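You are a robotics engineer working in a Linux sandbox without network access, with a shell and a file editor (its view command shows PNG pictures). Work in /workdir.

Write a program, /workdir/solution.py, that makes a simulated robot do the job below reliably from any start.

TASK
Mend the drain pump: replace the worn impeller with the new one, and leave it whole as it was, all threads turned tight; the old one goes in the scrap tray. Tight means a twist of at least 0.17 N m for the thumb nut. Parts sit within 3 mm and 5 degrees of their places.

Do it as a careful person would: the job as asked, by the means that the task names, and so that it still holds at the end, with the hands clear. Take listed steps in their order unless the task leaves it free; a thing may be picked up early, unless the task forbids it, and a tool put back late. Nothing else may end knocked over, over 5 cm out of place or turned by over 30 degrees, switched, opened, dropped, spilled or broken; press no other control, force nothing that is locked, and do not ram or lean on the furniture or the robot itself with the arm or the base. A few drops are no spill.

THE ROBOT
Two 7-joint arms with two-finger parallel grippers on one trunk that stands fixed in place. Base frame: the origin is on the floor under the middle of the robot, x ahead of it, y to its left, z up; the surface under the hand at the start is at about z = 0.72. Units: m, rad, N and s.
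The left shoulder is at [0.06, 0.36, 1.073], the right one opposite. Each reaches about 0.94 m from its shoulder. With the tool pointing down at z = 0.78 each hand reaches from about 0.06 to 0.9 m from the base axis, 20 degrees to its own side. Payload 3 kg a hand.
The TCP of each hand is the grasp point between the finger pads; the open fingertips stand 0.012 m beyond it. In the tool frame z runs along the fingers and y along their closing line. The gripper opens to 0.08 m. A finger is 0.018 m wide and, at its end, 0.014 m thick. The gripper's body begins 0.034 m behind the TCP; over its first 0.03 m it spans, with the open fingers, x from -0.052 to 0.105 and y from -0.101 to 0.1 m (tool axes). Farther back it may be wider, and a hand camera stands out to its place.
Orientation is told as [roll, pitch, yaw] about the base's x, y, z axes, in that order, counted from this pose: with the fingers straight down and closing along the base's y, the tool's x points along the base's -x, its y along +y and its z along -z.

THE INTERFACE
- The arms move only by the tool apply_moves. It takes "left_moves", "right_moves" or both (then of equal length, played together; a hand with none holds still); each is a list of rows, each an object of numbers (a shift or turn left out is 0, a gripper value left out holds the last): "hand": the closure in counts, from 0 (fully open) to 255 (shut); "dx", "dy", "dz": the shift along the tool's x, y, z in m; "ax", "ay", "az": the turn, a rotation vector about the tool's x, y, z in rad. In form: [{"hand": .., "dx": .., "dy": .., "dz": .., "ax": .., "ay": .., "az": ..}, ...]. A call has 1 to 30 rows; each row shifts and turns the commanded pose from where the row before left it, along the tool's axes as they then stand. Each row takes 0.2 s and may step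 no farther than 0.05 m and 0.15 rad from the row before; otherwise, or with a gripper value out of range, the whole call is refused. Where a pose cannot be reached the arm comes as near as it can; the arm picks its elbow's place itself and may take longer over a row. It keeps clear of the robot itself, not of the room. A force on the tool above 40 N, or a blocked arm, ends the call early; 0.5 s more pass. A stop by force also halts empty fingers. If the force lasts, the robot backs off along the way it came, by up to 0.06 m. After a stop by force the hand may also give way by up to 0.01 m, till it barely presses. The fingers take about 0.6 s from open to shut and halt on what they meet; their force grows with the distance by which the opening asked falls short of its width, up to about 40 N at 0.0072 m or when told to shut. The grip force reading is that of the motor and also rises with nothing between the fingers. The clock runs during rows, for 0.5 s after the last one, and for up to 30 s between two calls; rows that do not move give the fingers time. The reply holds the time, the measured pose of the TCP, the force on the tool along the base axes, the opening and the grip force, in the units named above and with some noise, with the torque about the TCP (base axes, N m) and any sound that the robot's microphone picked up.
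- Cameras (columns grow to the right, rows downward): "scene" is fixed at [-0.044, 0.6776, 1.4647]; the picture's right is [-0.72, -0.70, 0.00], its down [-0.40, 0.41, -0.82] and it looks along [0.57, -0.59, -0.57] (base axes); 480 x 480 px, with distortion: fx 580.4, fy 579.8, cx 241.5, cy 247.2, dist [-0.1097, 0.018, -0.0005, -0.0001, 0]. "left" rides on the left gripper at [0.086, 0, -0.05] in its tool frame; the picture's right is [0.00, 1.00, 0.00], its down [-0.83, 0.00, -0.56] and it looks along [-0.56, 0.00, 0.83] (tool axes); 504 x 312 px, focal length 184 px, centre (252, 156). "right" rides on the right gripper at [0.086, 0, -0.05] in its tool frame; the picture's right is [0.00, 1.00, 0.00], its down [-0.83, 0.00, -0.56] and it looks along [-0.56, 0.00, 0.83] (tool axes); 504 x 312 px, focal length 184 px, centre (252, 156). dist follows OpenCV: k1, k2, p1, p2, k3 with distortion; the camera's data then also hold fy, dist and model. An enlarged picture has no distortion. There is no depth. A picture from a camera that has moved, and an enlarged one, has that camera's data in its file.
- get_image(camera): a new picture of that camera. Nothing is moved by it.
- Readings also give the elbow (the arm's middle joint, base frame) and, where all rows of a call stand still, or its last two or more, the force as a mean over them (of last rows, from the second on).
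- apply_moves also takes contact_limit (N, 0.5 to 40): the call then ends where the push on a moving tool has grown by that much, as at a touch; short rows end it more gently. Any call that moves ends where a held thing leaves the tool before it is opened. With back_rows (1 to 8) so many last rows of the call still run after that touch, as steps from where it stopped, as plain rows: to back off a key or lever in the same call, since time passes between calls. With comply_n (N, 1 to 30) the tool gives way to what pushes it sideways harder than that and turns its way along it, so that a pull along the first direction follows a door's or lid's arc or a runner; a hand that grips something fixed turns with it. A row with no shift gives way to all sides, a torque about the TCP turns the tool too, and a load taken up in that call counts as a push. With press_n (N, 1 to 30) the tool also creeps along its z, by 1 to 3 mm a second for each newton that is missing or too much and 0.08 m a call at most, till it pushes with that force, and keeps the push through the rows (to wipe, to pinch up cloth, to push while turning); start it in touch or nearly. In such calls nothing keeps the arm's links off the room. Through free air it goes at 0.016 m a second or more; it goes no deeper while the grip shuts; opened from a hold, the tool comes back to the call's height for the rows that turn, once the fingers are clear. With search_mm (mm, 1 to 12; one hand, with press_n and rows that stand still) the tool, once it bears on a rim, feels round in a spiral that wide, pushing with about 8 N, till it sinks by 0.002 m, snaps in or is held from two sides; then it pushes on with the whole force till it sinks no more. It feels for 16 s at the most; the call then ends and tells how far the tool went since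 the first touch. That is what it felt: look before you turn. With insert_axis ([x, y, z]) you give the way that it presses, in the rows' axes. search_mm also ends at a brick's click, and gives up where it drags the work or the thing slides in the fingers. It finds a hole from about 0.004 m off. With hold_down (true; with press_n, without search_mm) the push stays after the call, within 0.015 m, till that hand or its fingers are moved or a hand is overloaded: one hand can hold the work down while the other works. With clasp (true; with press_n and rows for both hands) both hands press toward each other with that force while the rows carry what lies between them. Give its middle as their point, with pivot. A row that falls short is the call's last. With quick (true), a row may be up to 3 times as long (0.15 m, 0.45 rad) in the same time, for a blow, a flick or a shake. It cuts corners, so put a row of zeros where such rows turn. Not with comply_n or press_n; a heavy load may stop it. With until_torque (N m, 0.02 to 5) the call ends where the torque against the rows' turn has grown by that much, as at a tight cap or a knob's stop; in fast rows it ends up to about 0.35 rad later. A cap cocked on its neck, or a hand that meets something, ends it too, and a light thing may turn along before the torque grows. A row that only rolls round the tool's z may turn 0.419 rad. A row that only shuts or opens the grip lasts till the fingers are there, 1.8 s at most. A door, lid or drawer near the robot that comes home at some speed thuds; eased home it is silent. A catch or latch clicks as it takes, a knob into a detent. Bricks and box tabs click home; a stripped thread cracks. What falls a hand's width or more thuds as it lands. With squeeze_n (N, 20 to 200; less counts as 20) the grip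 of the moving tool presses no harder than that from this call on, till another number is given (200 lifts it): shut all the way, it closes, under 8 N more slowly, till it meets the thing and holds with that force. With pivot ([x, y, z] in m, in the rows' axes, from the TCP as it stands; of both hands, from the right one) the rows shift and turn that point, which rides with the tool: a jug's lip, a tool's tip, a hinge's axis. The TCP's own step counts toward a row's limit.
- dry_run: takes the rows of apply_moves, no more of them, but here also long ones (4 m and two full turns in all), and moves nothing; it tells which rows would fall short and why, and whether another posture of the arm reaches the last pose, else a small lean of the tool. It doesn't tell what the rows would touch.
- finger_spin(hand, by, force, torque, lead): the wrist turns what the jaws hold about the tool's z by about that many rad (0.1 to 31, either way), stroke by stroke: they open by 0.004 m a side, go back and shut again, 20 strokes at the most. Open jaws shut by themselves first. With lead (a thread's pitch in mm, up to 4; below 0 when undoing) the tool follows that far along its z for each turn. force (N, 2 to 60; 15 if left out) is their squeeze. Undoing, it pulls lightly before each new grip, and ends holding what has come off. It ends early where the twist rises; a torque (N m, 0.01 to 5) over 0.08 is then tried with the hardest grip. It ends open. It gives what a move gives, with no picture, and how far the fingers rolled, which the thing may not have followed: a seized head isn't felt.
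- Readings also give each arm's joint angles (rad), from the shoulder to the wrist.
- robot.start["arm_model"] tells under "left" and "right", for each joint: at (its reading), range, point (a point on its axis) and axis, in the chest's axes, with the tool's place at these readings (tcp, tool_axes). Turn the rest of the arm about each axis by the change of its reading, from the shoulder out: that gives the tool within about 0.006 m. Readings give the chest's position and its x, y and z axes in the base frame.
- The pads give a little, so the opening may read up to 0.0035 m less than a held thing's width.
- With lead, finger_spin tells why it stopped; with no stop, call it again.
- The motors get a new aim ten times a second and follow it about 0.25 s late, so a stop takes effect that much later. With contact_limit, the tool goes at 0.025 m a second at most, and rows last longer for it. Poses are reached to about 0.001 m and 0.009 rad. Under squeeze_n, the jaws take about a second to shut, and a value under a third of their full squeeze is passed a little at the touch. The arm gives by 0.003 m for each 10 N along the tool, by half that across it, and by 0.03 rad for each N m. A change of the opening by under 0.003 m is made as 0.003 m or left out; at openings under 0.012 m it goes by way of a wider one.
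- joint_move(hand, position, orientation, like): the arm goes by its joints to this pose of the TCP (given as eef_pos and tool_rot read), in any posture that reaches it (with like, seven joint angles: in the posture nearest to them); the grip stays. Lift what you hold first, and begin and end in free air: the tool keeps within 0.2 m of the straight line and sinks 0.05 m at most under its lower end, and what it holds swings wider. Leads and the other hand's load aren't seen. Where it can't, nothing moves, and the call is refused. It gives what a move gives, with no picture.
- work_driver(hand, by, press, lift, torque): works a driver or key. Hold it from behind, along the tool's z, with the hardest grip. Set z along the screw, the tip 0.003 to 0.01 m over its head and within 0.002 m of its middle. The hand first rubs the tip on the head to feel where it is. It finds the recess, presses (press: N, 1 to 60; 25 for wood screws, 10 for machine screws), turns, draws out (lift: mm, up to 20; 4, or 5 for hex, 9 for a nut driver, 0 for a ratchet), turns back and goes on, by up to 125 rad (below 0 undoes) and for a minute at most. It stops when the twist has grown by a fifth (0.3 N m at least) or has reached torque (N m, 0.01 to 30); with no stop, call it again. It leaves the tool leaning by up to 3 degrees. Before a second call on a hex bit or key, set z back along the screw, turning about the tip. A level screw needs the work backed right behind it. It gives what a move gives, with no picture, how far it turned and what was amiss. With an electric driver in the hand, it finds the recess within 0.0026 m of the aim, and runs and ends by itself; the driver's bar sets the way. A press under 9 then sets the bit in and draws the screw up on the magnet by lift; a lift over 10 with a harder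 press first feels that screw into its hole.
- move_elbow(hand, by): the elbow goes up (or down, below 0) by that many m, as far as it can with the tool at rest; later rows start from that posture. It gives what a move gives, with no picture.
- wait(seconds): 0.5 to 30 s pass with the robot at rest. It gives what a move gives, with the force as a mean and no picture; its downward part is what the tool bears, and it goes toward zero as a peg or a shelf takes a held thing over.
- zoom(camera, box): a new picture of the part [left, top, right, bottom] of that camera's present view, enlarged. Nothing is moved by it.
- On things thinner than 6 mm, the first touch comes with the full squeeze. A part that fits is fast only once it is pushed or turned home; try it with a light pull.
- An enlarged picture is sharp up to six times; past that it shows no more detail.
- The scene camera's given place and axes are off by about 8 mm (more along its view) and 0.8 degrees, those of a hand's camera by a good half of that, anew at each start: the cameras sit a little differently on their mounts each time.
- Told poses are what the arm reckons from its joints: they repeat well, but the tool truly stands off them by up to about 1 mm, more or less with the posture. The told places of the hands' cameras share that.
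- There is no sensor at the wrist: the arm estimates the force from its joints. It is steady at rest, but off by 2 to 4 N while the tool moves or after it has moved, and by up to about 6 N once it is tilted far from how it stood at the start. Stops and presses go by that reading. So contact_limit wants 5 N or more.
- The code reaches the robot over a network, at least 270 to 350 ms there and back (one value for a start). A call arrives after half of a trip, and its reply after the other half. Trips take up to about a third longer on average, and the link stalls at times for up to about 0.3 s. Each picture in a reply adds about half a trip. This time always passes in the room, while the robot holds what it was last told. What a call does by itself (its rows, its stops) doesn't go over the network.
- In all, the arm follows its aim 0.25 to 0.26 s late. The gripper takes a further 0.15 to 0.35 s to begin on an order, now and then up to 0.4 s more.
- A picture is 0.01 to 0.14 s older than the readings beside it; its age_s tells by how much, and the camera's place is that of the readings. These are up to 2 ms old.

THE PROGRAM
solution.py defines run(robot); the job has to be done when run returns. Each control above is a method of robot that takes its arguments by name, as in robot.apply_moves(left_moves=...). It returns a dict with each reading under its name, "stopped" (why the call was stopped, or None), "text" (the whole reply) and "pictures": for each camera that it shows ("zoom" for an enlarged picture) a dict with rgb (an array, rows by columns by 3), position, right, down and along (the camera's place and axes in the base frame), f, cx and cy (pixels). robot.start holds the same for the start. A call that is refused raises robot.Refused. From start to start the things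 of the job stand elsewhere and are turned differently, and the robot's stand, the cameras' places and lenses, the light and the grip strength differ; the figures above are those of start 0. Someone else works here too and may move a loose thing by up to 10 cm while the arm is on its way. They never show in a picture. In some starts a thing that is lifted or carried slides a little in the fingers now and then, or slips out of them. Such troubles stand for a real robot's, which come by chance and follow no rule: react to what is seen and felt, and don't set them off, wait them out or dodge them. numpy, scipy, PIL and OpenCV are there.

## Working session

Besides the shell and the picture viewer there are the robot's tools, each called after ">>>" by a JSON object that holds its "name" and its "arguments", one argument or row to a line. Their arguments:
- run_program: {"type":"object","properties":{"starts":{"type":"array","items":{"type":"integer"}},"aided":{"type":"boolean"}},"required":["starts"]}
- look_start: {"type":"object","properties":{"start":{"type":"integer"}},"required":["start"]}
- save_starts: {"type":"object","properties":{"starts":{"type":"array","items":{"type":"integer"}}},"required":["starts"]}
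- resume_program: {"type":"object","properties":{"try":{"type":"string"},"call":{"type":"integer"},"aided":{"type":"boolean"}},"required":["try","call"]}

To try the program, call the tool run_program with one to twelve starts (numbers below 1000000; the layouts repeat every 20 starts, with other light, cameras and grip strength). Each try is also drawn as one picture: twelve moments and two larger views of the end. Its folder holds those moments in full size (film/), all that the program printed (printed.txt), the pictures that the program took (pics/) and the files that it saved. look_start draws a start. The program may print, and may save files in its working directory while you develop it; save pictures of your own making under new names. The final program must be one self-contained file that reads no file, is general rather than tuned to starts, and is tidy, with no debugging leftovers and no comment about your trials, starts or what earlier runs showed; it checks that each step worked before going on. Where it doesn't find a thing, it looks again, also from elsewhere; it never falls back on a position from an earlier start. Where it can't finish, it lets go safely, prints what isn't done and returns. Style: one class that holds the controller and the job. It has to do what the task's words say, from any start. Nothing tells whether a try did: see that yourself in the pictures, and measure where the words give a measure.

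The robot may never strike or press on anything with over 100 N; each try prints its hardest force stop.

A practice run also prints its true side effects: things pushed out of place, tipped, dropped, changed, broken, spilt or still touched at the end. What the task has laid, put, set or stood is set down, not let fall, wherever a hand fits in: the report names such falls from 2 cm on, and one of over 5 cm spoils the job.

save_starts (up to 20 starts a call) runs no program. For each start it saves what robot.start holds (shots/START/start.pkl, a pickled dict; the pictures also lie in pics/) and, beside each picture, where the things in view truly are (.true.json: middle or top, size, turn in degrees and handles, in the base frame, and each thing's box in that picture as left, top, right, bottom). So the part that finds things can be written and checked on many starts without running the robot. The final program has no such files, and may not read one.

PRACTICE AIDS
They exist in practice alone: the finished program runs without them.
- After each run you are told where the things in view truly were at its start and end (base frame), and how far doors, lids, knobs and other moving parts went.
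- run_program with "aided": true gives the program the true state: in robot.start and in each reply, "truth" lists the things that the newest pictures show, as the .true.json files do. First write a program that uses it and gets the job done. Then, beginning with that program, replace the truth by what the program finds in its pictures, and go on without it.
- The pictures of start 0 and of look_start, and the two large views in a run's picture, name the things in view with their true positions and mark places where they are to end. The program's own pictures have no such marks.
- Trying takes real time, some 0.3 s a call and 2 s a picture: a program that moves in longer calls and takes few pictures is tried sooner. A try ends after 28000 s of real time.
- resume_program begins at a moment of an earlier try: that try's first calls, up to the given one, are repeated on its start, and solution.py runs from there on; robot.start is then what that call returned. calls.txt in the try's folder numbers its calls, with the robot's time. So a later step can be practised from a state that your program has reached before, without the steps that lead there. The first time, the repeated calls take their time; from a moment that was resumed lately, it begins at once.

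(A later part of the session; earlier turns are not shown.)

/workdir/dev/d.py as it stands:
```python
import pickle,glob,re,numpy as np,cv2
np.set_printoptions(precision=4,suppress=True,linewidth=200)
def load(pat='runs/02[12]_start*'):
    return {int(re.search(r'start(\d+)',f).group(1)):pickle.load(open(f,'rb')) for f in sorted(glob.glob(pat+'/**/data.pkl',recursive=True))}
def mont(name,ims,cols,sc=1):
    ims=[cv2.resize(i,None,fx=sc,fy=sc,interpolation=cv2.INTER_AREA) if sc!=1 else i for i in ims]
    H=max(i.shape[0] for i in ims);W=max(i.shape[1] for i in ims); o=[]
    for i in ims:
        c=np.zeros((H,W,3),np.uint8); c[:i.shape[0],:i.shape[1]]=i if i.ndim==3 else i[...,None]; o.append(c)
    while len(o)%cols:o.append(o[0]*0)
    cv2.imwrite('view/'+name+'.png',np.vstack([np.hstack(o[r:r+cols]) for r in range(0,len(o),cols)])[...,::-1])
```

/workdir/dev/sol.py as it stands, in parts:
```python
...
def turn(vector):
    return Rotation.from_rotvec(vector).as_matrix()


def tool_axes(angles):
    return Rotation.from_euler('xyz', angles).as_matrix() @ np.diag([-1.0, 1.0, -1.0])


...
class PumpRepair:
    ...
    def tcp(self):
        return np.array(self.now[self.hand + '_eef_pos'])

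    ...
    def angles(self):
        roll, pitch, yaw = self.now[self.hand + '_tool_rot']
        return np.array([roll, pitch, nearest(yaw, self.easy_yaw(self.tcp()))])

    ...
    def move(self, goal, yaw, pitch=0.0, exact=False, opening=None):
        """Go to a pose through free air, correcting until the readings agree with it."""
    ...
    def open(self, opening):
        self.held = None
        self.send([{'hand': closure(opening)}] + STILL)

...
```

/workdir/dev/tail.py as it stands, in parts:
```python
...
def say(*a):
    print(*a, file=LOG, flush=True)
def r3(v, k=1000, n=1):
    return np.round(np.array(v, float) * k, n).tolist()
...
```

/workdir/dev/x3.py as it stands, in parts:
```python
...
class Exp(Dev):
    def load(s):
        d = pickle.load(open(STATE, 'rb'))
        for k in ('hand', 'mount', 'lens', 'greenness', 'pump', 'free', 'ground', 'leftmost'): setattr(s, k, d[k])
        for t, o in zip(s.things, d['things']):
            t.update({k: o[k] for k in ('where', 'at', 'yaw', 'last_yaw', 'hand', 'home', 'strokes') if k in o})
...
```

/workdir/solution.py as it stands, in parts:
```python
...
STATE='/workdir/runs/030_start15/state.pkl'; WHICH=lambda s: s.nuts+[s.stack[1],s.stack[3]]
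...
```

```bash
cd /workdir; cut -c1-260 runs/032_start15/log.txt
```

```text
    move left [[np.float64(0.5381), np.float64(0.3342), 0.9], 1.164] -> None tcp [537.8, 334.1, 899.9] yaw 66.7 F [0.0, 1.0, -1.4] w 0.0798 g 0.0 q [1.54, 1.0, -1.51, 2.37, 1.18, 1.14, 0.44] 
    move left [[np.float64(0.399), np.float64(0.013), 0.9], -2.5825] -> None tcp [398.8, 12.9, 899.9] yaw -147.9 F [2.7, 0.7, -3.0] w 0.0798 g 0.2 q [2.16, 0.47, -1.33, 2.4, 0.7, 0.75, -2.27] 
    move left [[np.float64(0.399), np.float64(0.013), 0.88], -2.5825] -> None tcp [398.8, 13.5, 879.9] yaw -147.8 F [2.4, -0.2, -0.7] w 0.0798 g 0.0 q [2.08, 0.49, -1.23, 2.4, 0.74, 0.71, -2.3] 
    travel left [[0.399, 0.013, 0.72], -2.5825, 0.88, 0.08] -> None tcp [398.8, 13.5, 879.9] yaw -147.8 F [2.4, -0.2, -0.7] w 0.0798 g 0.0 q [2.08, 0.49, -1.23, 2.4, 0.74, 0.71, -2.3] 
    move left [[np.float64(0.3988), np.float64(0.0135), 0.9], -2.58] -> None tcp [399.3, 13.8, 899.4] yaw -147.9 F [1.0, 0.5, -2.5] w 0.0798 g 0.0 q [2.14, 0.45, -1.31, 2.41, 0.69, 0.74, -2.27] 
    move left [[np.float64(0.399), np.float64(0.013), 0.9], -0.5825] -> None tcp [398.5, 12.8, 900.6] yaw -33.7 F [0.1, 0.4, -1.7] w 0.0798 g 0.0 q [2.26, 0.85, -1.46, 2.36, 1.07, 1.02, -0.5] 
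    move left [[np.float64(0.399), np.float64(0.013), 0.88], -0.5825] -> None tcp [398.7, 12.8, 880.1] yaw -33.2 F [0.7, 1.8, -1.0] w 0.0798 g 0.1 q [2.21, 0.86, -1.4, 2.36, 1.1, 0.99, -0.52] 
    travel left [[0.399, 0.013, 0.72], -0.5825, 0.88, 0.08] -> None tcp [398.7, 12.8, 880.1] yaw -33.2 F [0.7, 1.8, -1.0] w 0.0798 g 0.1 q [2.21, 0.86, -1.4, 2.36, 1.1, 0.99, -0.52] 
      fit how_it_lies pic 2 #8 [399.8, 13.8, 719.8] d [-0.21, -0.23, -0.23] yaw -0.0 lean 0.0 q 0.29 [([0.399, 0.013, 0.733], 70.0, 90)]
      fit how_it_lies pic 2 #8 [400.2, 3.2, 723.8] d [0.21, 0.03, -0.72] yaw 88.7 lean 49.2 q 0.49 [([0.399, 0.013, 0.733], 70.0, 90)]
      fit how_it_lies pic 2 #8 [389.6, 16.3, 732.1] d [0.33, -0.02, -0.08] yaw -19.6 lean 88.9 q 0.74 [([0.399, 0.013, 0.733], 70.0, 90)]
      fit how_it_lies pic 2 #8 [403.9, 12.0, 737.5] d [-0.12, -0.0, 0.11] yaw -180.0 lean 179.7 q 0.29 [([0.399, 0.013, 0.733], 70.0, 90)]
    turning_place left ['thumb nut 1'] -> (array([0.436, 0.442, 0.72 ]), np.float64(0.21472308134727028)) tcp [398.7, 12.8, 880.1] yaw -33.2 F [0.7, 1.8, -1.0] w 0.0798 g 0.1  
    move left [[np.float64(0.3987), np.float64(0.0128), 0.9], -0.58] -> None tcp [399.1, 12.7, 900.3] yaw -33.2 F [1.7, 1.5, -1.7] w 0.0798 g 0.0 q [2.25, 0.83, -1.46, 2.36, 1.06, 1.01, -0.5] 
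    move left [[np.float64(0.4019872793987452), np.float64(0.012263721827417527), 0.9], -0.3166] -> None tcp [401.9, 12.2, 899.8] yaw -18.3 F [0.5, 0.5, -2.7] w 0.0386 g 0.0 q [2.24, 0.88, -1.47, 2.35, 1.09, 1.05, -0.26] 
    move left [[np.float64(0.4019872793987452), np.float64(0.012263721827417527), 0.88], -0.3166] -> None tcp [401.9, 12.3, 879.7] yaw -18.3 F [1.3, 2.6, 1.1] w 0.0386 g 0.1 q [2.21, 0.89, -1.41, 2.35, 1.13, 1.01, -0.27] 
    travel left [[0.402, 0.0123, 0.7375], -0.3166, 0.88, 0.0384] -> None tcp [401.9, 12.3, 879.7] yaw -18.3 F [1.3, 2.6, 1.1] w 0.0386 g 0.1 q [2.21, 0.89, -1.41, 2.35, 1.13, 1.01, -0.27] 
    move left [[0.402, 0.0123, 0.8375], -0.3166, 0.0] -> None tcp [402.1, 12.2, 837.7] yaw -18.0 F [0.8, 2.2, -2.4] w 0.0386 g 0.1 q [2.13, 0.93, -1.28, 2.33, 1.22, 0.96, -0.3] 
    move left [[0.402, 0.0123, 0.7725], -0.3166, 0.0] -> None tcp [401.8, 12.1, 772.5] yaw -18.3 F [1.7, 0.1, -3.0] w 0.0386 g 0.0 q [2.02, 1.01, -1.11, 2.28, 1.37, 0.88, -0.38] 
    move left [[0.402, 0.0123, 0.7375], -0.3166, 0.0] -> None tcp [402.1, 13.1, 737.2] yaw -18.3 F [0.5, 1.3, 0.1] w 0.0386 g 0.0 q [1.96, 1.07, -1.03, 2.25, 1.45, 0.86, -0.41] 
      ! #25 apply_moves heard: thud | stopped in row 16 (left hand): the held thing left the tool; the commanded pose is now the measured one [0.4012, 0.0117, 0.8996] [0.9, -0.2, -4.0] 0.0165
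        truth []
        truth []
    move raised LookupError('the thumb nut 1 slipped out of the fingers') #28
    tip_up raised LookupError('the thumb nut 1 slipped out of the fingers') #28
    stand_up raised LookupError('the thumb nut 1 slipped out of the fingers') #28
    move left [[np.float64(0.4012), np.float64(0.0117), 0.9], -2.5811] -> None tcp [401.2, 11.3, 900.0] yaw -147.9 F [1.4, -0.8, -0.2] w 0.0798 g 0.3 q [2.13, 0.45, -1.3, 2.4, 0.68, 0.74, -2.26] 
    move left [[np.float64(0.4012), np.float64(0.0117), 0.88], -2.5811] -> None tcp [400.9, 12.4, 879.3] yaw -147.8 F [2.7, -0.8, -0.8] w 0.0798 g 0.1 q [2.05, 0.48, -1.21, 2.4, 0.73, 0.7, -2.29] 
    travel left [[0.4012, 0.0117, 0.72], -2.5811, 0.88, 0.08] -> None tcp [400.9, 12.4, 879.3] yaw -147.8 F [2.7, -0.8, -0.8] w 0.0798 g 0.1 q [2.05, 0.48, -1.21, 2.4, 0.73, 0.7, -2.29] 
    move left [[np.float64(0.4009), np.float64(0.0124), 0.9], -2.58] -> None tcp [400.8, 12.3, 900.6] yaw -147.8 F [1.9, 1.9, -1.9] w 0.0798 g 0.0 q [2.14, 0.46, -1.31, 2.4, 0.68, 0.74, -2.26] 
    move left [[np.float64(0.4012), np.float64(0.0117), 0.9], -0.5811] -> None tcp [402.0, 11.8, 899.9] yaw -33.2 F [0.3, 1.5, -2.8] w 0.0798 g 0.2 q [2.24, 0.83, -1.45, 2.35, 1.06, 1.0, -0.49] 
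    move left [[np.float64(0.4012), np.float64(0.0117), 0.88], -0.5811] -> None tcp [400.8, 11.4, 880.2] yaw -33.2 F [1.3, 0.9, -2.1] w 0.0798 g 0.2 q [2.2, 0.85, -1.4, 2.35, 1.1, 0.98, -0.52] 
    travel left [[0.4012, 0.0117, 0.72], -0.5811, 0.88, 0.08] -> None tcp [400.8, 11.4, 880.2] yaw -33.2 F [1.3, 0.9, -2.1] w 0.0798 g 0.2 q [2.2, 0.85, -1.4, 2.35, 1.1, 0.98, -0.52] 
      fit how_it_lies pic 4 #36 [387.1, 17.8, 720.0] d [-0.09, 0.07, -0.01] yaw -0.0 lean 0.0 q 0.03 
      fit how_it_lies pic 4 #36 [393.5, 7.7, 724.6] d [-0.52, -0.03, 0.03] yaw 179.3 lean 49.0 q 0.04 
      fit how_it_lies pic 4 #36 [396.7, -3.3, 732.2] d [0.75, 0.53, -0.04] yaw -21.8 lean 90.0 q 0.03 
      fit how_it_lies pic 4 #36 [386.7, -0.2, 737.4] d [-0.48, 0.1, 0.02] yaw -180.0 lean 180.0 q 0.03 
    stand_up left ['thumb nut 1'] -> False tcp [400.8, 11.4, 880.2] yaw -33.2 F [1.3, 0.9, -2.1] w 0.0798 g 0.2  
    move left [[np.float64(0.4008), np.float64(0.0114), 0.9], -0.579] -> None tcp [400.9, 11.5, 900.2] yaw -33.2 F [1.7, 2.2, -2.0] w 0.0798 g 0.0 q [2.24, 0.84, -1.46, 2.35, 1.06, 1.0, -0.49] 
    move left [[np.float64(0.4512), np.float64(0.011699999999999988), 1.0], 0.7] -> None tcp [451.6, 11.3, 999.9] yaw 39.7 F [3.0, 0.0, -2.2] w 0.0798 g 0.1 q [2.16, 1.0, -1.68, 2.16, 1.02, 1.34, 0.73] 
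    travel left [[0.4512, 0.0117], 0.7, 1.0] -> None tcp [451.6, 11.3, 999.9] yaw 39.7 F [3.0, 0.0, -2.2] w 0.0798 g 0.1 q [2.16, 1.0, -1.68, 2.16, 1.02, 1.34, 0.73] 
    move left [[np.float64(0.4512), np.float64(0.011699999999999988), 1.0], -0.7] -> None tcp [450.8, 11.6, 999.8] yaw -39.8 F [1.1, -0.1, -2.1] w 0.0798 g 0.1 q [2.2, 0.74, -1.62, 2.18, 0.83, 1.17, -0.55] 
    travel left [[0.4512, 0.0117], -0.7, 1.0] -> None tcp [450.8, 11.6, 999.8] yaw -39.8 F [1.1, -0.1, -2.1] w 0.0798 g 0.1 q [2.2, 0.74, -1.62, 2.18, 0.83, 1.17, -0.55] 
    sightings left ['thumb nut 1', '..'] -> [array([ 0.356, -0.002,  0.72 ]), array([ 0.44, -0.17,  0.72]), array([ 0.46 , -0.202,  0.72 ])] tcp [450.8, 11.6, 999.8] yaw -39.8 F [1.1, -0.1, -2.1] w 0.0798 g 0.1  
    move left [[np.float64(0.3560000000000002), np.float64(-0.0019999999999994467), 0.9], -2.6708] -> None tcp [356.3, -2.1, 900.2] yaw -153.2 F [0.0, 0.6, -1.1] w 0.0798 g 0.1 q [2.29, 0.33, -1.36, 2.48, 0.54, 0.66, -2.17] 
    move left [[np.float64(0.3560000000000002), np.float64(-0.0019999999999994467), 0.88], -2.6708] -> None tcp [356.5, -2.4, 879.8] yaw -153.2 F [2.5, -0.1, -2.6] w 0.0798 g 0.1 q [2.16, 0.36, -1.22, 2.48, 0.6, 0.63, -2.22] 
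    travel left [[0.356, -0.002, 0.72], -2.6708, 0.88, 0.08] -> None tcp [356.5, -2.4, 879.8] yaw -153.2 F [2.5, -0.1, -2.6] w 0.0798 g 0.1 q [2.16, 0.36, -1.22, 2.48, 0.6, 0.63, -2.22] 
    move left [[np.float64(0.3565), np.float64(-0.0024), 0.9], -2.674] -> None tcp [356.3, -2.4, 899.7] yaw -153.2 F [0.9, -0.3, -2.6] w 0.0798 g 0.0 q [2.27, 0.32, -1.35, 2.48, 0.52, 0.65, -2.15] 
    move left [[np.float64(0.3560000000000002), np.float64(-0.0019999999999994467), 0.9], -0.6708] -> None tcp [355.8, -2.1, 899.7] yaw -38.3 F [1.5, 1.5, -2.0] w 0.0798 g 0.1 q [2.39, 0.74, -1.48, 2.43, 1.0, 0.93, -0.47] 
    move left [[np.float64(0.3560000000000002), np.float64(-0.0019999999999994467), 0.88], -0.6708] -> None tcp [355.7, -1.8, 880.6] yaw -38.3 F [1.3, 0.9, -0.4] w 0.0798 g 0.1 q [2.34, 0.75, -1.41, 2.43, 1.04, 0.89, -0.49] 
    travel left [[0.356, -0.002, 0.72], -0.6708, 0.88, 0.08] -> None tcp [355.7, -1.8, 880.6] yaw -38.3 F [1.3, 0.9, -0.4] w 0.0798 g 0.1 q [2.34, 0.75, -1.41, 2.43, 1.04, 0.89, -0.49] 
      fit how_it_lies pic 8 #48 [355.3, -3.0, 719.6] d [0.34, -0.03, -0.39] yaw 0.1 lean 0.4 q 0.39 
      fit how_it_lies pic 8 #48 [358.2, -12.6, 724.7] d [0.46, -0.08, 0.17] yaw 107.2 lean 48.9 q 0.35 
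      fit how_it_lies pic 8 #48 [357.3, -14.0, 731.8] d [-0.01, -0.27, -0.44] yaw -75.2 lean 90.5 q 0.37 
      fit how_it_lies pic 8 #48 [356.1, -2.4, 737.2] d [0.09, -0.41, -0.24] yaw 179.9 lean 178.9 q 0.69 
    turning_place left ['thumb nut 1'] -> (array([0.436, 0.442, 0.72 ]), np.float64(0.21472308134727028)) tcp [355.7, -1.8, 880.6] yaw -38.3 F [1.3, 0.9, -0.4] w 0.0798 g 0.1  
    move left [[np.float64(0.3557), np.float64(-0.0018), 0.9], -0.669] -> None tcp [355.5, -1.8, 900.1] yaw -38.3 F [0.4, 0.9, -2.5] w 0.0798 g 0.0 q [2.39, 0.73, -1.48, 2.43, 0.99, 0.92, -0.46] 
    move left [[np.float64(0.3561193923634358), np.float64(-0.0026703448435773437), 0.9], 0.2147] -> None tcp [357.0, -2.9, 899.6] yaw 12.4 F [1.0, 2.6, -2.2] w 0.0389 g 0.1 q [2.4, 0.89, -1.51, 2.41, 1.11, 1.04, 0.36] 
    move left [[np.float64(0.3561193923634358), np.float64(-0.0026703448435773437), 0.88], 0.2147] -> None tcp [355.5, -2.4, 880.1] yaw 12.3 F [1.0, 1.2, -0.6] w 0.0389 g 0.1 q [2.37, 0.9, -1.44, 2.41, 1.15, 1.01, 0.34] 
    travel left [[0.3561, -0.0027, 0.7375], 0.2147, 0.88, 0.0384] -> None tcp [355.5, -2.4, 880.1] yaw 12.3 F [1.0, 1.2, -0.6] w 0.0389 g 0.1 q [2.37, 0.9, -1.44, 2.41, 1.15, 1.01, 0.34] 
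    move left [[0.3561, -0.0027, 0.8375], 0.2147, 0.0] -> None tcp [356.3, -2.6, 837.3] yaw 12.4 F [1.6, 1.4, -1.9] w 0.0389 g 0.1 q [2.28, 0.93, -1.31, 2.4, 1.25, 0.95, 0.29] 
    move left [[0.3561, -0.0027, 0.7725], 0.2147, 0.0] -> None tcp [355.1, -2.3, 772.5] yaw 12.4 F [2.2, 1.4, -2.4] w 0.0389 g 0.2 q [2.16, 1.0, -1.12, 2.35, 1.4, 0.88, 0.22] 
    move left [[0.3561, -0.0027, 0.7375], 0.2147, 0.0] -> None tcp [356.7, -2.2, 737.3] yaw 12.4 F [2.3, 1.0, 1.4] w 0.0389 g 0.0 q [2.1, 1.06, -1.04, 2.31, 1.48, 0.85, 0.18] 
    move left [[np.float64(0.3561193923634358), np.float64(-0.0026703448435773437), 0.9], 0.2147, 0.0] -> None tcp [356.6, -3.8, 900.0] yaw 12.1 F [2.7, -0.4, -3.6] w 0.0238 g 24.7 q [2.4, 0.89, -1.5, 2.4, 1.1, 1.04, 0.36] 
    move left [[np.float64(0.4360000000000003), np.float64(0.44200000000000095), 0.9], 0.2147] -> None tcp [435.7, 442.4, 899.7] yaw 12.5 F [0.3, -0.5, -1.4] w 0.0238 g 24.9 q [1.66, 0.6, -1.74, 2.7, 0.9, 0.78, -0.63] 
    travel left [[0.436, 0.442, 0.72], 0.2147, 0.9] -> None tcp [435.7, 442.4, 899.7] yaw 12.5 F [0.3, -0.5, -1.4] w 0.0238 g 24.9 q [1.66, 0.6, -1.74, 2.7, 0.9, 0.78, -0.63] 
    move left [[0.436, 0.442, 0.8615], 0.2147, 0.84] -> None tcp [436.0, 442.7, 861.0] yaw 12.1 F [1.5, -0.1, -2.6] w 0.0238 g 25.1 q [0.83, 0.78, -1.09, 2.12, 0.5, 1.6, -0.48] 
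    move left [[0.436, 0.442, 0.7615], 0.2147, 0.84] -> None tcp [436.6, 442.5, 761.6] yaw 12.2 F [2.0, -1.5, -2.0] w 0.0238 g 25.3 q [0.7, 0.96, -0.91, 2.07, 0.65, 1.46, -0.52] 
    move left [[0.436, 0.442, 0.7415], 0.2147, 0.84] -> None tcp [435.6, 442.0, 741.0] yaw 12.4 F [2.8, 0.5, -4.2] w 0.0238 g 25.5 q [0.69, 1.02, -0.88, 2.05, 0.68, 1.44, -0.52] 
    move left [[0.436, 0.442, 0.84], 0.2147, 0.84] -> None tcp [436.1, 442.3, 840.0] yaw 12.4 F [2.7, -0.2, -4.4] w 0.0798 g 0.0 q [0.81, 0.83, -1.06, 2.12, 0.54, 1.57, -0.49] 
    tip_up left ['thumb nut 1', [0.3561, -0.0024, 0.7372], [[-1.0, 0.0026, 0.002], [0.0025, 0.9998, -0.0197], [-0.0021, -0.0197, -0.9998]]] -> None tcp [436.1, 442.3, 840.0] yaw 12.4 F [2.7, -0.2, -4.4] w 0.0798 g 0.0  
    move left [[np.float64(0.4361), np.float64(0.4423), 0.9], 0.216] -> None tcp [436.6, 442.4, 899.8] yaw 12.5 F [2.3, -0.3, -2.9] w 0.0798 g 0.1 q [1.67, 0.56, -1.76, 2.71, 0.86, 0.76, -0.61] 
    move left [[np.float64(0.42847633836662713), np.float64(0.4401976048946519), 0.9], -1.5711] -> None tcp [427.8, 439.9, 900.7] yaw -90.0 F [2.4, 0.9, -1.8] w 0.0798 g 0.1 q [1.96, 0.32, -2.08, 2.77, 0.52, 0.6, -2.15] 
    move left [[np.float64(0.42847633836662713), np.float64(0.4401976048946519), 0.88], -1.5711] -> None tcp [429.1, 440.0, 879.9] yaw -89.9 F [1.8, 1.0, 0.6] w 0.0798 g 0.1 q [1.87, 0.23, -2.0, 2.78, 0.45, 0.5, -2.1] 
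    travel left [[0.4285, 0.4402, 0.72], -1.5711, 0.88, 0.08] -> None tcp [429.1, 440.0, 879.9] yaw -89.9 F [1.8, 1.0, 0.6] w 0.0798 g 0.1 q [1.87, 0.23, -2.0, 2.78, 0.45, 0.5, -2.1] 
    move left [[np.float64(0.4291), np.float64(0.44), 0.9], -1.569] -> None tcp [428.8, 440.2, 899.6] yaw -89.9 F [2.8, 0.3, -1.2] w 0.0798 g 0.2 q [1.95, 0.33, -2.06, 2.77, 0.52, 0.59, -2.15] 
    move left [[np.float64(0.42847633836662713), np.float64(0.4401976048946519), 0.9], 0.4289] -> None tcp [428.5, 440.1, 900.3] yaw 24.5 F [3.5, 1.1, -0.9] w 0.0798 g 0.0 q [1.69, 0.62, -1.77, 2.72, 0.92, 0.81, -0.44] 
    move left [[np.float64(0.42847633836662713), np.float64(0.4401976048946519), 0.88], 0.4289] -> None tcp [429.0, 440.2, 880.2] yaw 24.4 F [2.7, 1.6, -1.9] w 0.0798 g 0.2 q [1.61, 0.58, -1.66, 2.73, 0.96, 0.73, -0.45] 
    travel left [[0.4285, 0.4402, 0.72], 0.4289, 0.88, 0.08] -> None tcp [429.0, 440.2, 880.2] yaw 24.4 F [2.7, 1.6, -1.9] w 0.0798 g 0.2 q [1.61, 0.58, -1.66, 2.73, 0.96, 0.73, -0.45] 
      fit how_it_lies pic 10 #86 [414.6, 448.1, 720.3] d [0.15, -0.11, 0.34] yaw 0.0 lean 0.4 q 0.25 
      fit how_it_lies pic 10 #86 [421.2, 446.4, 723.9] d [-0.14, -0.16, -0.58] yaw -150.4 lean 49.0 q 0.38 
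      fit how_it_lies pic 10 #86 [418.6, 454.0, 731.8] d [-0.41, -0.0, -0.37] yaw -119.6 lean 89.8 q 0.32 
      fit how_it_lies pic 10 #86 [414.1, 442.1, 737.7] d [-0.38, -0.1, 0.31] yaw 180.0 lean 179.6 q 0.43 
    stand_up raised LookupError('the thumb nut 1 is not back on its foot') #86
    move left [[np.float64(0.4289), np.float64(0.4402), 0.9], 0.426] -> None tcp [428.7, 440.6, 899.6] yaw 24.4 F [1.2, -0.3, -1.0] w 0.0798 g 0.1 q [1.69, 0.62, -1.76, 2.72, 0.93, 0.8, -0.44] 
    move left [[np.float64(0.42847633836662713), np.float64(0.4401976048946519), 0.9], -1.5711] -> None tcp [428.6, 440.1, 900.4] yaw -89.9 F [2.3, 1.2, -1.6] w 0.0798 g 0.2 q [1.95, 0.33, -2.06, 2.77, 0.53, 0.6, -2.16] 
    move left [[np.float64(0.42847633836662713), np.float64(0.4401976048946519), 0.88], -1.5711] -> None tcp [428.1, 440.2, 879.4] yaw -89.9 F [1.8, 2.3, -1.6] w 0.0798 g 0.1 q [1.86, 0.24, -1.98, 2.78, 0.47, 0.5, -2.11] 
    travel left [[0.4285, 0.4402, 0.72], -1.5711, 0.88, 0.08] -> None tcp [428.1, 440.2, 879.4] yaw -89.9 F [1.8, 2.3, -1.6] w 0.0798 g 0.1 q [1.86, 0.24, -1.98, 2.78, 0.47, 0.5, -2.11] 
    move left [[np.float64(0.4281), np.float64(0.4402), 0.9], -1.569] -> None tcp [428.5, 440.2, 900.3] yaw -90.2 F [0.9, -0.1, -1.5] w 0.0798 g 0.1 q [1.96, 0.32, -2.08, 2.77, 0.52, 0.59, -2.15] 
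    move left [[np.float64(0.42847633836662713), np.float64(0.4401976048946519), 0.9], 0.4289] -> None tcp [428.1, 440.3, 899.8] yaw 24.5 F [0.7, 1.9, -2.1] w 0.0798 g 0.0 q [1.69, 0.63, -1.76, 2.72, 0.93, 0.81, -0.44] 
    move left [[np.float64(0.42847633836662713), np.float64(0.4401976048946519), 0.88], 0.4289] -> None tcp [428.0, 440.1, 880.8] yaw 24.5 F [0.5, 1.5, -1.0] w 0.0798 g 0.0 q [1.62, 0.57, -1.67, 2.73, 0.95, 0.73, -0.45] 
    travel left [[0.4285, 0.4402, 0.72], 0.4289, 0.88, 0.08] -> None tcp [428.0, 440.1, 880.8] yaw 24.5 F [0.5, 1.5, -1.0] w 0.0798 g 0.0 q [1.62, 0.57, -1.67, 2.73, 0.95, 0.73, -0.45] 
      fit how_it_lies pic 12 #95 [414.4, 448.2, 720.0] d [-0.05, 0.05, 0.04] yaw 0.0 lean 0.4 q 0.24 
      fit how_it_lies pic 12 #95 [421.3, 446.6, 724.0] d [-0.1, 0.02, -0.56] yaw -150.4 lean 49.6 q 0.41 
      fit how_it_lies pic 12 #95 [420.3, 452.8, 731.9] d [-0.55, 0.2, -0.35] yaw 48.6 lean 90.2 q 0.23 
      fit how_it_lies pic 12 #95 [414.1, 442.2, 737.5] d [-0.34, -0.03, 0.13] yaw 179.9 lean 179.6 q 0.40 
    stand_up left ['thumb nut 1'] -> False tcp [428.0, 440.1, 880.8] yaw 24.5 F [0.5, 1.5, -1.0] w 0.0798 g 0.0  
    move left [[np.float64(0.428), np.float64(0.4401), 0.9], 0.428] -> None tcp [428.3, 439.7, 900.0] yaw 24.6 F [2.1, -0.3, -1.5] w 0.0798 g 0.1 q [1.7, 0.62, -1.77, 2.73, 0.92, 0.8, -0.43] 
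    move left [[np.float64(0.4784763383666271), np.float64(0.4401976048946519), 1.0], 0.7] -> None tcp [478.7, 440.5, 999.4] yaw 40.2 F [-1.2, -0.1, -1.9] w 0.0798 g 0.2 q [1.68, 0.76, -1.93, 2.5, 0.8, 1.12, -0.09] 
    travel left [[0.4785, 0.4402], 0.7, 1.0] -> None tcp [478.7, 440.5, 999.4] yaw 40.2 F [-1.2, -0.1, -1.9] w 0.0798 g 0.2 q [1.68, 0.76, -1.93, 2.5, 0.8, 1.12, -0.09] 
    move left [[np.float64(0.4784763383666271), np.float64(0.4401976048946519), 1.0], -0.7] -> None tcp [478.0, 440.0, 999.3] yaw -40.0 F [2.7, -0.4, -1.7] w 0.0798 g 0.1 q [1.9, 0.52, -2.1, 2.54, 0.55, 0.96, -1.3] 
    travel left [[0.4785, 0.4402], -0.7, 1.0] -> None tcp [478.0, 440.0, 999.3] yaw -40.0 F [2.7, -0.4, -1.7] w 0.0798 g 0.1 q [1.9, 0.52, -2.1, 2.54, 0.55, 0.96, -1.3] 
    sightings left ['thumb nut 1', '..'] -> [array([0.412, 0.442, 0.72 ]), array([0.444, 0.094, 0.72 ]), array([ 0.408, -0.098,  0.72 ])] tcp [478.0, 440.0, 999.3] yaw -40.0 F [2.7, -0.4, -1.7] w 0.0798 g 0.1  
    move left [[np.float64(0.41200000000000025), np.float64(0.44200000000000095), 0.9], -1.5565] -> None tcp [412.3, 442.1, 900.5] yaw -89.2 F [2.2, 1.5, -1.0] w 0.0798 g 0.1 q [2.06, 0.34, -2.19, 2.82, 0.52, 0.59, -2.16] 
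    move left [[np.float64(0.41200000000000025), np.float64(0.44200000000000095), 0.88], -1.5565] -> None tcp [412.2, 442.1, 879.8] yaw -89.2 F [2.3, 2.0, -0.3] w 0.0798 g 0.0 q [2.02, 0.25, -2.14, 2.83, 0.45, 0.49, -2.1] 
    travel left [[0.412, 0.442, 0.72], -1.5565, 0.88, 0.08] -> None tcp [412.2, 442.1, 879.8] yaw -89.2 F [2.3, 2.0, -0.3] w 0.0798 g 0.0 q [2.02, 0.25, -2.14, 2.83, 0.45, 0.49, -2.1] 
    move left [[np.float64(0.4122), np.float64(0.4421), 0.9], -1.557] -> None tcp [412.1, 441.8, 900.2] yaw -89.2 F [2.5, 0.4, -1.5] w 0.0798 g 0.1 q [2.07, 0.34, -2.19, 2.82, 0.51, 0.58, -2.14] 
    move left [[np.float64(0.41200000000000025), np.float64(0.44200000000000095), 0.9], 0.4435] -> None tcp [411.8, 442.7, 900.3] yaw 25.3 F [2.6, -0.6, -0.8] w 0.0798 g 0.0 q [1.78, 0.58, -1.86, 2.78, 0.88, 0.76, -0.41] 
    move left [[np.float64(0.41200000000000025), np.float64(0.44200000000000095), 0.88], 0.4435] -> None tcp [412.5, 441.9, 879.9] yaw 25.2 F [1.5, 1.5, -0.6] w 0.0798 g 0.0 q [1.7, 0.52, -1.75, 2.78, 0.9, 0.67, -0.42] 
    travel left [[0.412, 0.442, 0.72], 0.4435, 0.88, 0.08] -> None tcp [412.5, 441.9, 879.9] yaw 25.2 F [1.5, 1.5, -0.6] w 0.0798 g 0.0 q [1.7, 0.52, -1.75, 2.78, 0.9, 0.67, -0.42] 
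      fit how_it_lies pic 16 #107 [411.2, 440.9, 720.0] d [0.16, -0.12, 0.03] yaw -0.0 lean 0.2 q 0.37 
      fit how_it_lies pic 16 #107 [414.4, 432.2, 724.7] d [-0.38, -0.28, 0.14] yaw 102.5 lean 48.6 q 0.35 
      fit how_it_lies pic 16 #107 [414.5, 448.1, 732.4] d [-0.04, 0.34, 0.17] yaw 59.7 lean 90.2 q 0.33 
      fit how_it_lies pic 16 #107 [411.5, 441.2, 737.3] d [0.48, 0.15, -0.1] yaw -179.9 lean 178.9 q 0.73 
    turning_place left ['thumb nut 1'] -> (array([0.424, 0.442, 0.72 ]), np.float64(0.22157591442968952)) tcp [412.5, 441.9, 879.9] yaw 25.2 F [1.5, 1.5, -0.6] w 0.0798 g 0.0  
    move left [[np.float64(0.4125), np.float64(0.4419), 0.9], 0.44] -> None tcp [412.2, 442.0, 899.9] yaw 25.2 F [2.5, 2.0, -1.9] w 0.0798 g 0.1 q [1.78, 0.59, -1.85, 2.78, 0.88, 0.76, -0.4] 
    move left [[np.float64(0.4117185396727765), np.float64(0.4411936751055091), 0.9], 0.2216] -> None tcp [412.2, 440.4, 900.0] yaw 12.8 F [3.1, 0.6, -0.9] w 0.0445 g 0.1 q [1.8, 0.55, -1.88, 2.78, 0.84, 0.74, -0.59] 
    move left [[np.float64(0.4117185396727765), np.float64(0.4411936751055091), 0.88], 0.2216] -> None tcp [411.7, 441.6, 879.6] yaw 12.8 F [-0.2, 1.2, -1.2] w 0.0386 g 0.1 q [1.73, 0.47, -1.79, 2.79, 0.84, 0.63, -0.59] 
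    travel left [[0.4117, 0.4412, 0.7375], 0.2216, 0.88, 0.0384] -> None tcp [411.7, 441.6, 879.6] yaw 12.8 F [-0.2, 1.2, -1.2] w 0.0386 g 0.1 q [1.73, 0.47, -1.79, 2.79, 0.84, 0.63, -0.59] 
    move left [[0.4117, 0.4412, 0.8375], 0.2216, -0.42] -> None tcp [411.5, 441.0, 837.5] yaw 12.5 F [0.9, 1.3, 0.5] w 0.0386 g 0.1 q [1.98, -0.26, -2.07, 3.0, 0.57, -0.49, -0.51] 
    move raised RuntimeError('the left hand cannot reach [0.412 0.441 0.772]') #122
    tip_up raised RuntimeError('the left hand cannot reach [0.412 0.441 0.772]') #122
    stand_up raised RuntimeError('the left hand cannot reach [0.412 0.441 0.772]') #122
    move left [[np.float64(0.4148), np.float64(0.4427), 0.9], 0.222] -> None tcp [415.0, 441.9, 899.6] yaw 12.9 F [1.6, 0.8, -3.4] w 0.0386 g 0.0 q [2.48, 0.23, -2.66, 2.83, 0.22, 0.53, -0.15] 
    move left [[np.float64(0.42), np.float64(0.4820000000000011), 1.02], 0.0] -> None tcp [419.7, 481.5, 1020.1] yaw 0.1 F [1.3, 0.5, 0.1] w 0.0386 g 0.1 q [2.15, 0.56, -2.48, 2.66, 0.4, 0.98, -0.64] 
    travel left [[0.42, 0.482], 0.0, 1.02] -> None tcp [419.7, 481.5, 1020.1] yaw 0.1 F [1.3, 0.5, 0.1] w 0.0386 g 0.1 q [2.15, 0.56, -2.48, 2.66, 0.4, 0.98, -0.64] 
end 1643.1 pics 16 cpu 6
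```

View /workdir/runs/032_start15/film.png

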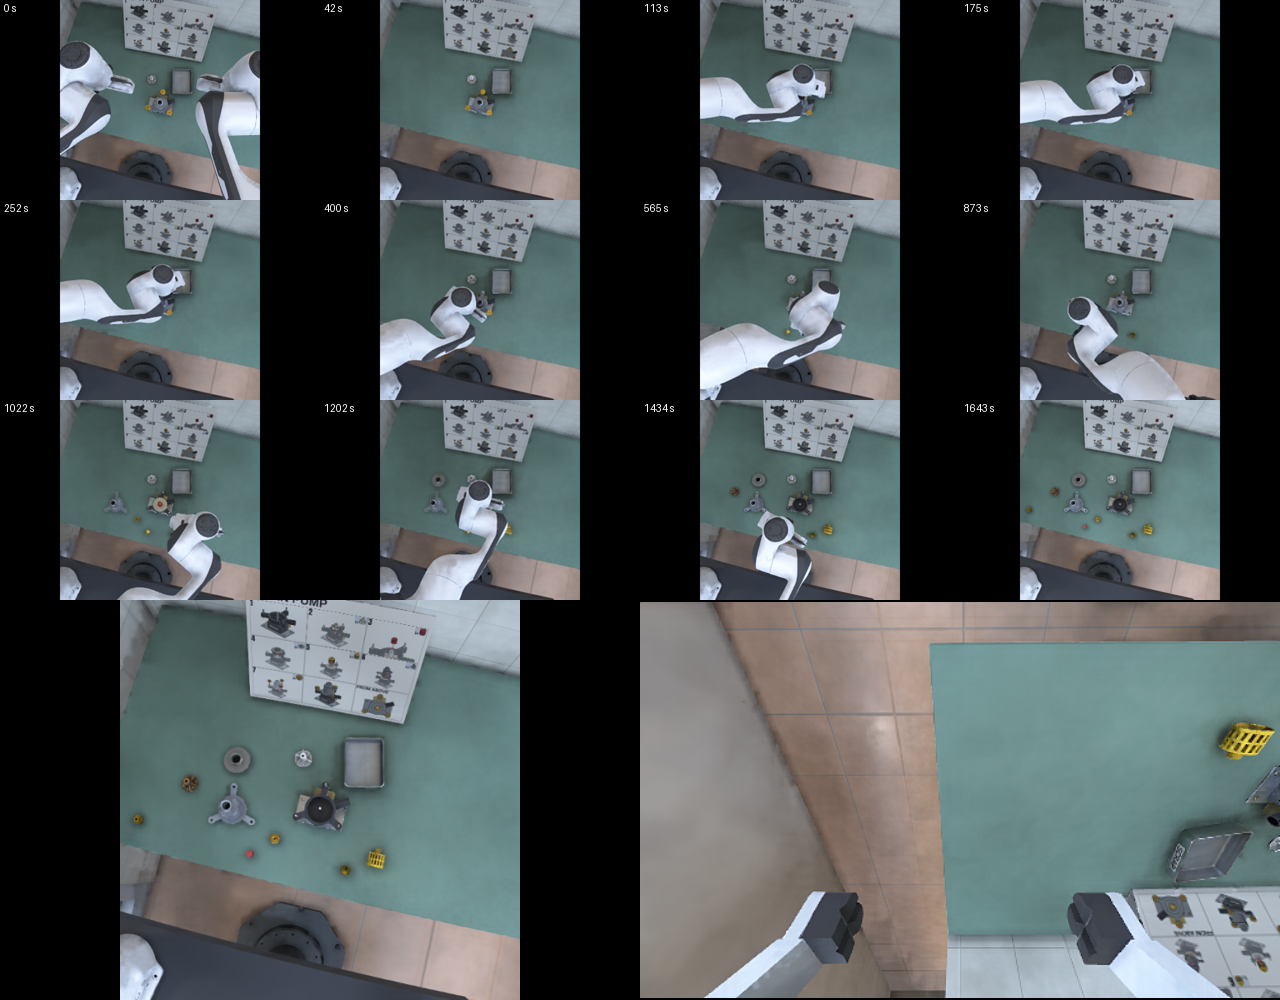

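```bash
cd /workdir/dev; cat > t9.py <<'E'
from e import *
from scipy.optimize import least_squares
m=pickle.load(open('/workdir/shots/0/start.pkl','rb'))['arm_model']['left']
def fk(q):
    R=np.eye(3); t=np.zeros(3)
    for a,p,ax,q0 in zip(q,m['point'],m['axis'],m['at']):
        r=turn(np.array(ax)/np.linalg.norm(ax)*(a-q0)); p=np.array(p); t=t+R@(p-r@p); R=R@r
    return R@m['tcp']+t+[0,0,1.073],R@np.array(m['tool_axes']).T
for pitch in (-0.42,0.84):
  for z in (0.7375,0.84):
    out=[]
    for r in np.arange(0.36,0.68,0.04):
        def f(x):
            p,R=fk([0,x[0],0,x[1],0,x[2],0]); return np.r_[p-[0.06+r,0.36,z],0.3*Rotation.from_matrix(R.T@tool_axes([0,pitch,0])).as_rotvec()]
        s=least_squares(f,[0,2.2,1.1]); out.append('%.2f:%s%s'%(r,s.x.round(2),'' if np.abs(s.fun).max()<0.004 else '!'))
    print(pitch,z,*out)
E
python t9.py
```

```text
-0.42 0.7375 0.36:[ 0.63  2.87 -0.78] 0.40:[ 0.62  2.77 -0.67] 0.44:[ 0.62  2.67 -0.57] 0.48:[ 0.63  2.56 -0.47] 0.52:[ 0.66  2.44 -0.38] 0.56:[ 0.7   2.32 -0.3 ] 0.60:[ 0.75  2.19 -0.21] 0.64:[ 0.8   2.04 -0.12] 0.68:[ 0.86  1.89 -0.03]
-0.42 0.84 0.36:[ 0.11  3.04 -0.43] 0.40:[ 0.16  2.93 -0.36] 0.44:[ 0.21  2.81 -0.3 ] 0.48:[ 0.27  2.69 -0.24] 0.52:[ 0.33  2.56 -0.17] 0.56:[ 0.4   2.43 -0.11] 0.60:[ 0.46  2.29 -0.04] 0.64:[0.54 2.15 0.03] 0.68:[0.62 2.   0.11]
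0.84 0.7375 0.36:[0.64 2.18 1.17] 0.40:[0.7  2.03 1.25] 0.44:[0.78 1.87 1.33] 0.48:[0.86 1.69 1.43] 0.52:[0.97 1.48 1.53] 0.56:[1.1  1.23 1.66] 0.60:[1.31 0.83 1.85] 0.64:[1.49 0.47 1.98]! 0.68:[1.48 0.47 1.93]!
0.84 0.84 0.36:[0.38 2.24 1.36] 0.40:[0.46 2.09 1.42] 0.44:[0.55 1.93 1.49] 0.48:[0.65 1.76 1.57] 0.52:[0.76 1.56 1.66] 0.56:[0.89 1.32 1.77] 0.60:[1.08 0.98 1.92] 0.64:[1.35 0.47 2.14]! 0.68:[1.34 0.47 2.08]!
```

```bash
cd /workdir; cat > dev/x4.py <<'E'

class Exp(Dev):
    def load(s):
        d = pickle.load(open(STATE, 'rb'))
        for k in ('hand', 'mount', 'lens', 'greenness', 'pump', 'free', 'ground', 'leftmost'): setattr(s, k, d[k])
    def q(s, tag):
        h = s.hand; say(tag, 't', s.now['time'], r3(s.tcp(), 1, 3), r3(s.angles(), 1, 2), 'q', r3(s.now[h + '_joint angles'], 1, 2), 'elbow', r3(s.now[h + '_elbow'], 1, 3))
    def go(s):
        s.load(); s.q('start'); s.move([0.5, 0.2, 0.95], 0.0); s.q('a')
        for i in range(2):
            s.now = s.robot.move_elbow(hand=s.hand, by=0.3); s.q('elbow'); say(s.now['text'][:300].replace('\n', ' | ')) if i == 0 else 0
        for p, yaw, pitch in [([0.5,0.2,0.95],-2.5,0),([0.5,0.2,0.95],1.0,0),([0.5,0.2,0.95],0,0),([0.45,0.0,0.92],0,0),([0.45,0.45,0.92],0,0),([0.7,0.3,0.92],0,0),([0.5,0.2,0.95],0,0),
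                              ([0.5,0.36,0.92],-1.57,0),([0.5,0.36,0.92],-1.57,0.84),([0.5,0.36,0.92],-1.57,-0.42),([0.5,0.36,0.92],-1.57,0),([0.5,0.2,0.95],0,0)]:
            try: s.move(p, yaw, pitch)
            except Exception as e: say(repr(e))
            s.q('m')
        s.now = s.robot.move_elbow(hand=s.hand, by=0.3); s.q('elbow')
        s.now = s.robot.joint_move(hand=s.hand, position=list(s.tcp()), orientation=[0, 0, 0], like=[0.35, -0.2, 0, 2.3, 0, 1.1, 0.35]); s.q('jm')
    def steps(s):
        return [('r', s.go)]
Dev = Exp
E
(cat dev/sol.py dev/tail.py; echo "STATE='/workdir/runs/030_start15/state.pkl'"; cat dev/x4.py) > solution.py
```

```text
(no output)
```

>>> {"name": "resume_program", "arguments": {
  "try": "030_start15",
  "call": 501
}}

```text
start 15: the program ran to its end; ended at 1444 s after 18 calls; force stops 0; side effects: none; picture: runs/033_start15/film.png
truly, at the start (base frame, m): new impeller middle [0.67, 0.057, 0.735], turned -104.0 degrees; yellow strainer middle [0.54, -0.02, 0.809], turned -90.0 degrees; grey pump cover middle [0.555, -0.02, 0.822], turned -90.0 degrees; thumb nut middle [0.6, -0.02, 0.801], turned -90.0 degrees; thumb nut middle [0.51, 0.032, 0.801], turned -90.0 degrees; thumb nut middle [0.51, -0.072, 0.801], turned -90.0 degrees; scrap tray top [0.69, -0.1, 0.724], turned 12.0 degrees; scrap tray middle [0.69, -0.1, 0.735], turned 12.0 degrees
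truly, at the end (base frame, m): new impeller middle [0.67, 0.057, 0.735], turned -104.0 degrees; wear plate middle [0.626, 0.226, 0.731], turned -90.0 degrees; yellow strainer middle [0.459, -0.182, 0.74], turned -90.0 degrees; grey pump cover middle [0.511, 0.207, 0.755], turned -79.0 degrees; red shaft cap middle [0.397, 0.13, 0.727], turned -90.0 degrees; thumb nut middle [0.399, 0.013, 0.733], turned 70.0 degrees; thumb nut middle [0.41, -0.113, 0.731], turned 61.0 degrees; thumb nut middle [0.449, 0.078, 0.729], turned -114.0 degrees; worn impeller middle [0.538, 0.334, 0.735], turned -92.0 degrees; scrap tray top [0.69, -0.1, 0.724], turned 12.0 degrees
The pump is mended.
```

```bash
cd /workdir; cut -c1-400 runs/033_start15/log.txt
```

```text
start t 1374.0 [0.538, 0.334, 0.88] [0.0, 0.0, 1.16] q [1.52, 1.02, -1.46, 2.37, 1.23, 1.11, 0.42] elbow [0.157, 0.092, 1.232]
a t 1377.3 [0.5, 0.199, 0.95] [0.0, 0.0, 0.0] q [1.94, 0.87, -1.65, 2.39, 1.0, 1.13, -0.35] elbow [0.051, 0.109, 1.282]
elbow t 1379.3 [0.5, 0.2, 0.95] [0.0, 0.0, 0.0] q [2.16, 0.2, -1.8, 2.46, 0.28, 0.75, 0.15] elbow [0.103, 0.28, 1.387]
time: 1379.3 | left_eef_pos: [0.5004, 0.1995, 0.9499] | left_tool_rot: [0.004, 0.004, 0.0] | left_contact_force: [0.8, 1.5, -0.7] | left_wrist_torque: [-0.1, 0.01, 0.0] | left_width: 0.0798 | left_gripper_force: 0.0 | left_joint angles: [2.162, 0.195, -1.803, 2.464, 0.279, 0.747, 0.148] | left_elbow: [0.1029, 0.28,
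elbow t 1381.2 [0.5, 0.2, 0.95] [0.0, 0.0, 0.0] q [2.57, 0.08, -2.22, 2.47, 0.1, 0.73, 0.28] elbow [0.116, 0.318, 1.392]
m t 1386.1 [0.5, 0.2, 0.95] [0.01, -0.0, -2.5] q [2.47, 0.1, -2.11, 2.48, 0.13, 0.72, -2.25] elbow [0.113, 0.312, 1.392]
m t 1392.6 [0.5, 0.2, 0.95] [0.0, -0.0, 1.0] q [1.99, 0.59, -1.65, 2.43, 0.76, 0.93, 0.8] elbow [0.066, 0.17, 1.339]
m t 1395.5 [0.5, 0.2, 0.95] [0.0, 0.0, 0.0] q [2.06, 0.35, -1.7, 2.46, 0.49, 0.8, -0.01] elbow [0.086, 0.236, 1.374]
m t 1405.2 [0.449, 0.0, 0.92] [0.0, 0.0, -0.0] q [1.95, 0.48, -1.22, 2.25, 0.64, 0.82, 0.3] elbow [0.069, 0.172, 1.34]
m t 1409.1 [0.45, 0.45, 0.919] [-0.0, -0.0, -0.0] q [2.01, 0.27, -2.18, 2.7, 0.39, 0.63, -0.51] elbow [0.104, 0.296, 1.39]
m t 1412.2 [0.701, 0.301, 0.919] [0.0, 0.0, 0.01] q [2.5, -0.65, -2.3, 1.81, -0.58, 0.96, 0.45] elbow [0.284, 0.451, 1.292]
m t 1414.9 [0.5, 0.2, 0.95] [0.0, -0.0, -0.0] q [2.23, 0.17, -1.88, 2.48, 0.25, 0.73, 0.17] elbow [0.104, 0.288, 1.389]
m t 1422.7 [0.5, 0.36, 0.92] [0.0, -0.0, -1.57] q [2.24, 0.1, -2.23, 2.59, 0.14, 0.62, -1.67] elbow [0.124, 0.335, 1.392]
m t 1425.4 [0.5, 0.36, 0.92] [-0.0, 0.85, -1.57] q [2.38, -0.22, -2.09, 2.41, -1.05, 1.27, -0.57] elbow [0.188, 0.383, 1.373]
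m t 1428.8 [0.5, 0.36, 0.92] [0.0, -0.42, -1.57] q [2.2, 0.03, -2.31, 2.53, 0.65, 0.79, -2.18] elbow [0.136, 0.361, 1.391]
m t 1430.9 [0.5, 0.36, 0.92] [0.0, 0.0, -1.57] q [2.26, 0.1, -2.25, 2.59, 0.13, 0.62, -1.66] elbow [0.123, 0.335, 1.393]
m t 1434.6 [0.499, 0.2, 0.95] [-0.0, 0.0, -0.0] q [2.14, 0.22, -1.78, 2.47, 0.33, 0.76, 0.1] elbow [0.099, 0.271, 1.385]
elbow t 1436.1 [0.499, 0.2, 0.95] [-0.0, 0.0, -0.0] q [2.32, 0.13, -1.97, 2.47, 0.18, 0.73, 0.21] elbow [0.11, 0.302, 1.39]
jm t 1440.4 [0.499, 0.2, 0.949] [-0.0, 0.0, 0.0] q [0.39, -0.05, -0.04, 2.48, 0.0, 0.71, 0.35] elbow [0.122, 0.338, 1.393]
    travel left [[0.42, 0.482], 0.0, 1.02] -> None tcp [421.0, 482.2, 1021.4] yaw 0.1 F [1.6, 0.5, -2.4] w 0.0798 g 0.1 q [0.02, -0.48, -0.34, 2.66, -0.2, 0.94, -0.17] 
end 1443.6 pics 0 cpu 1
```

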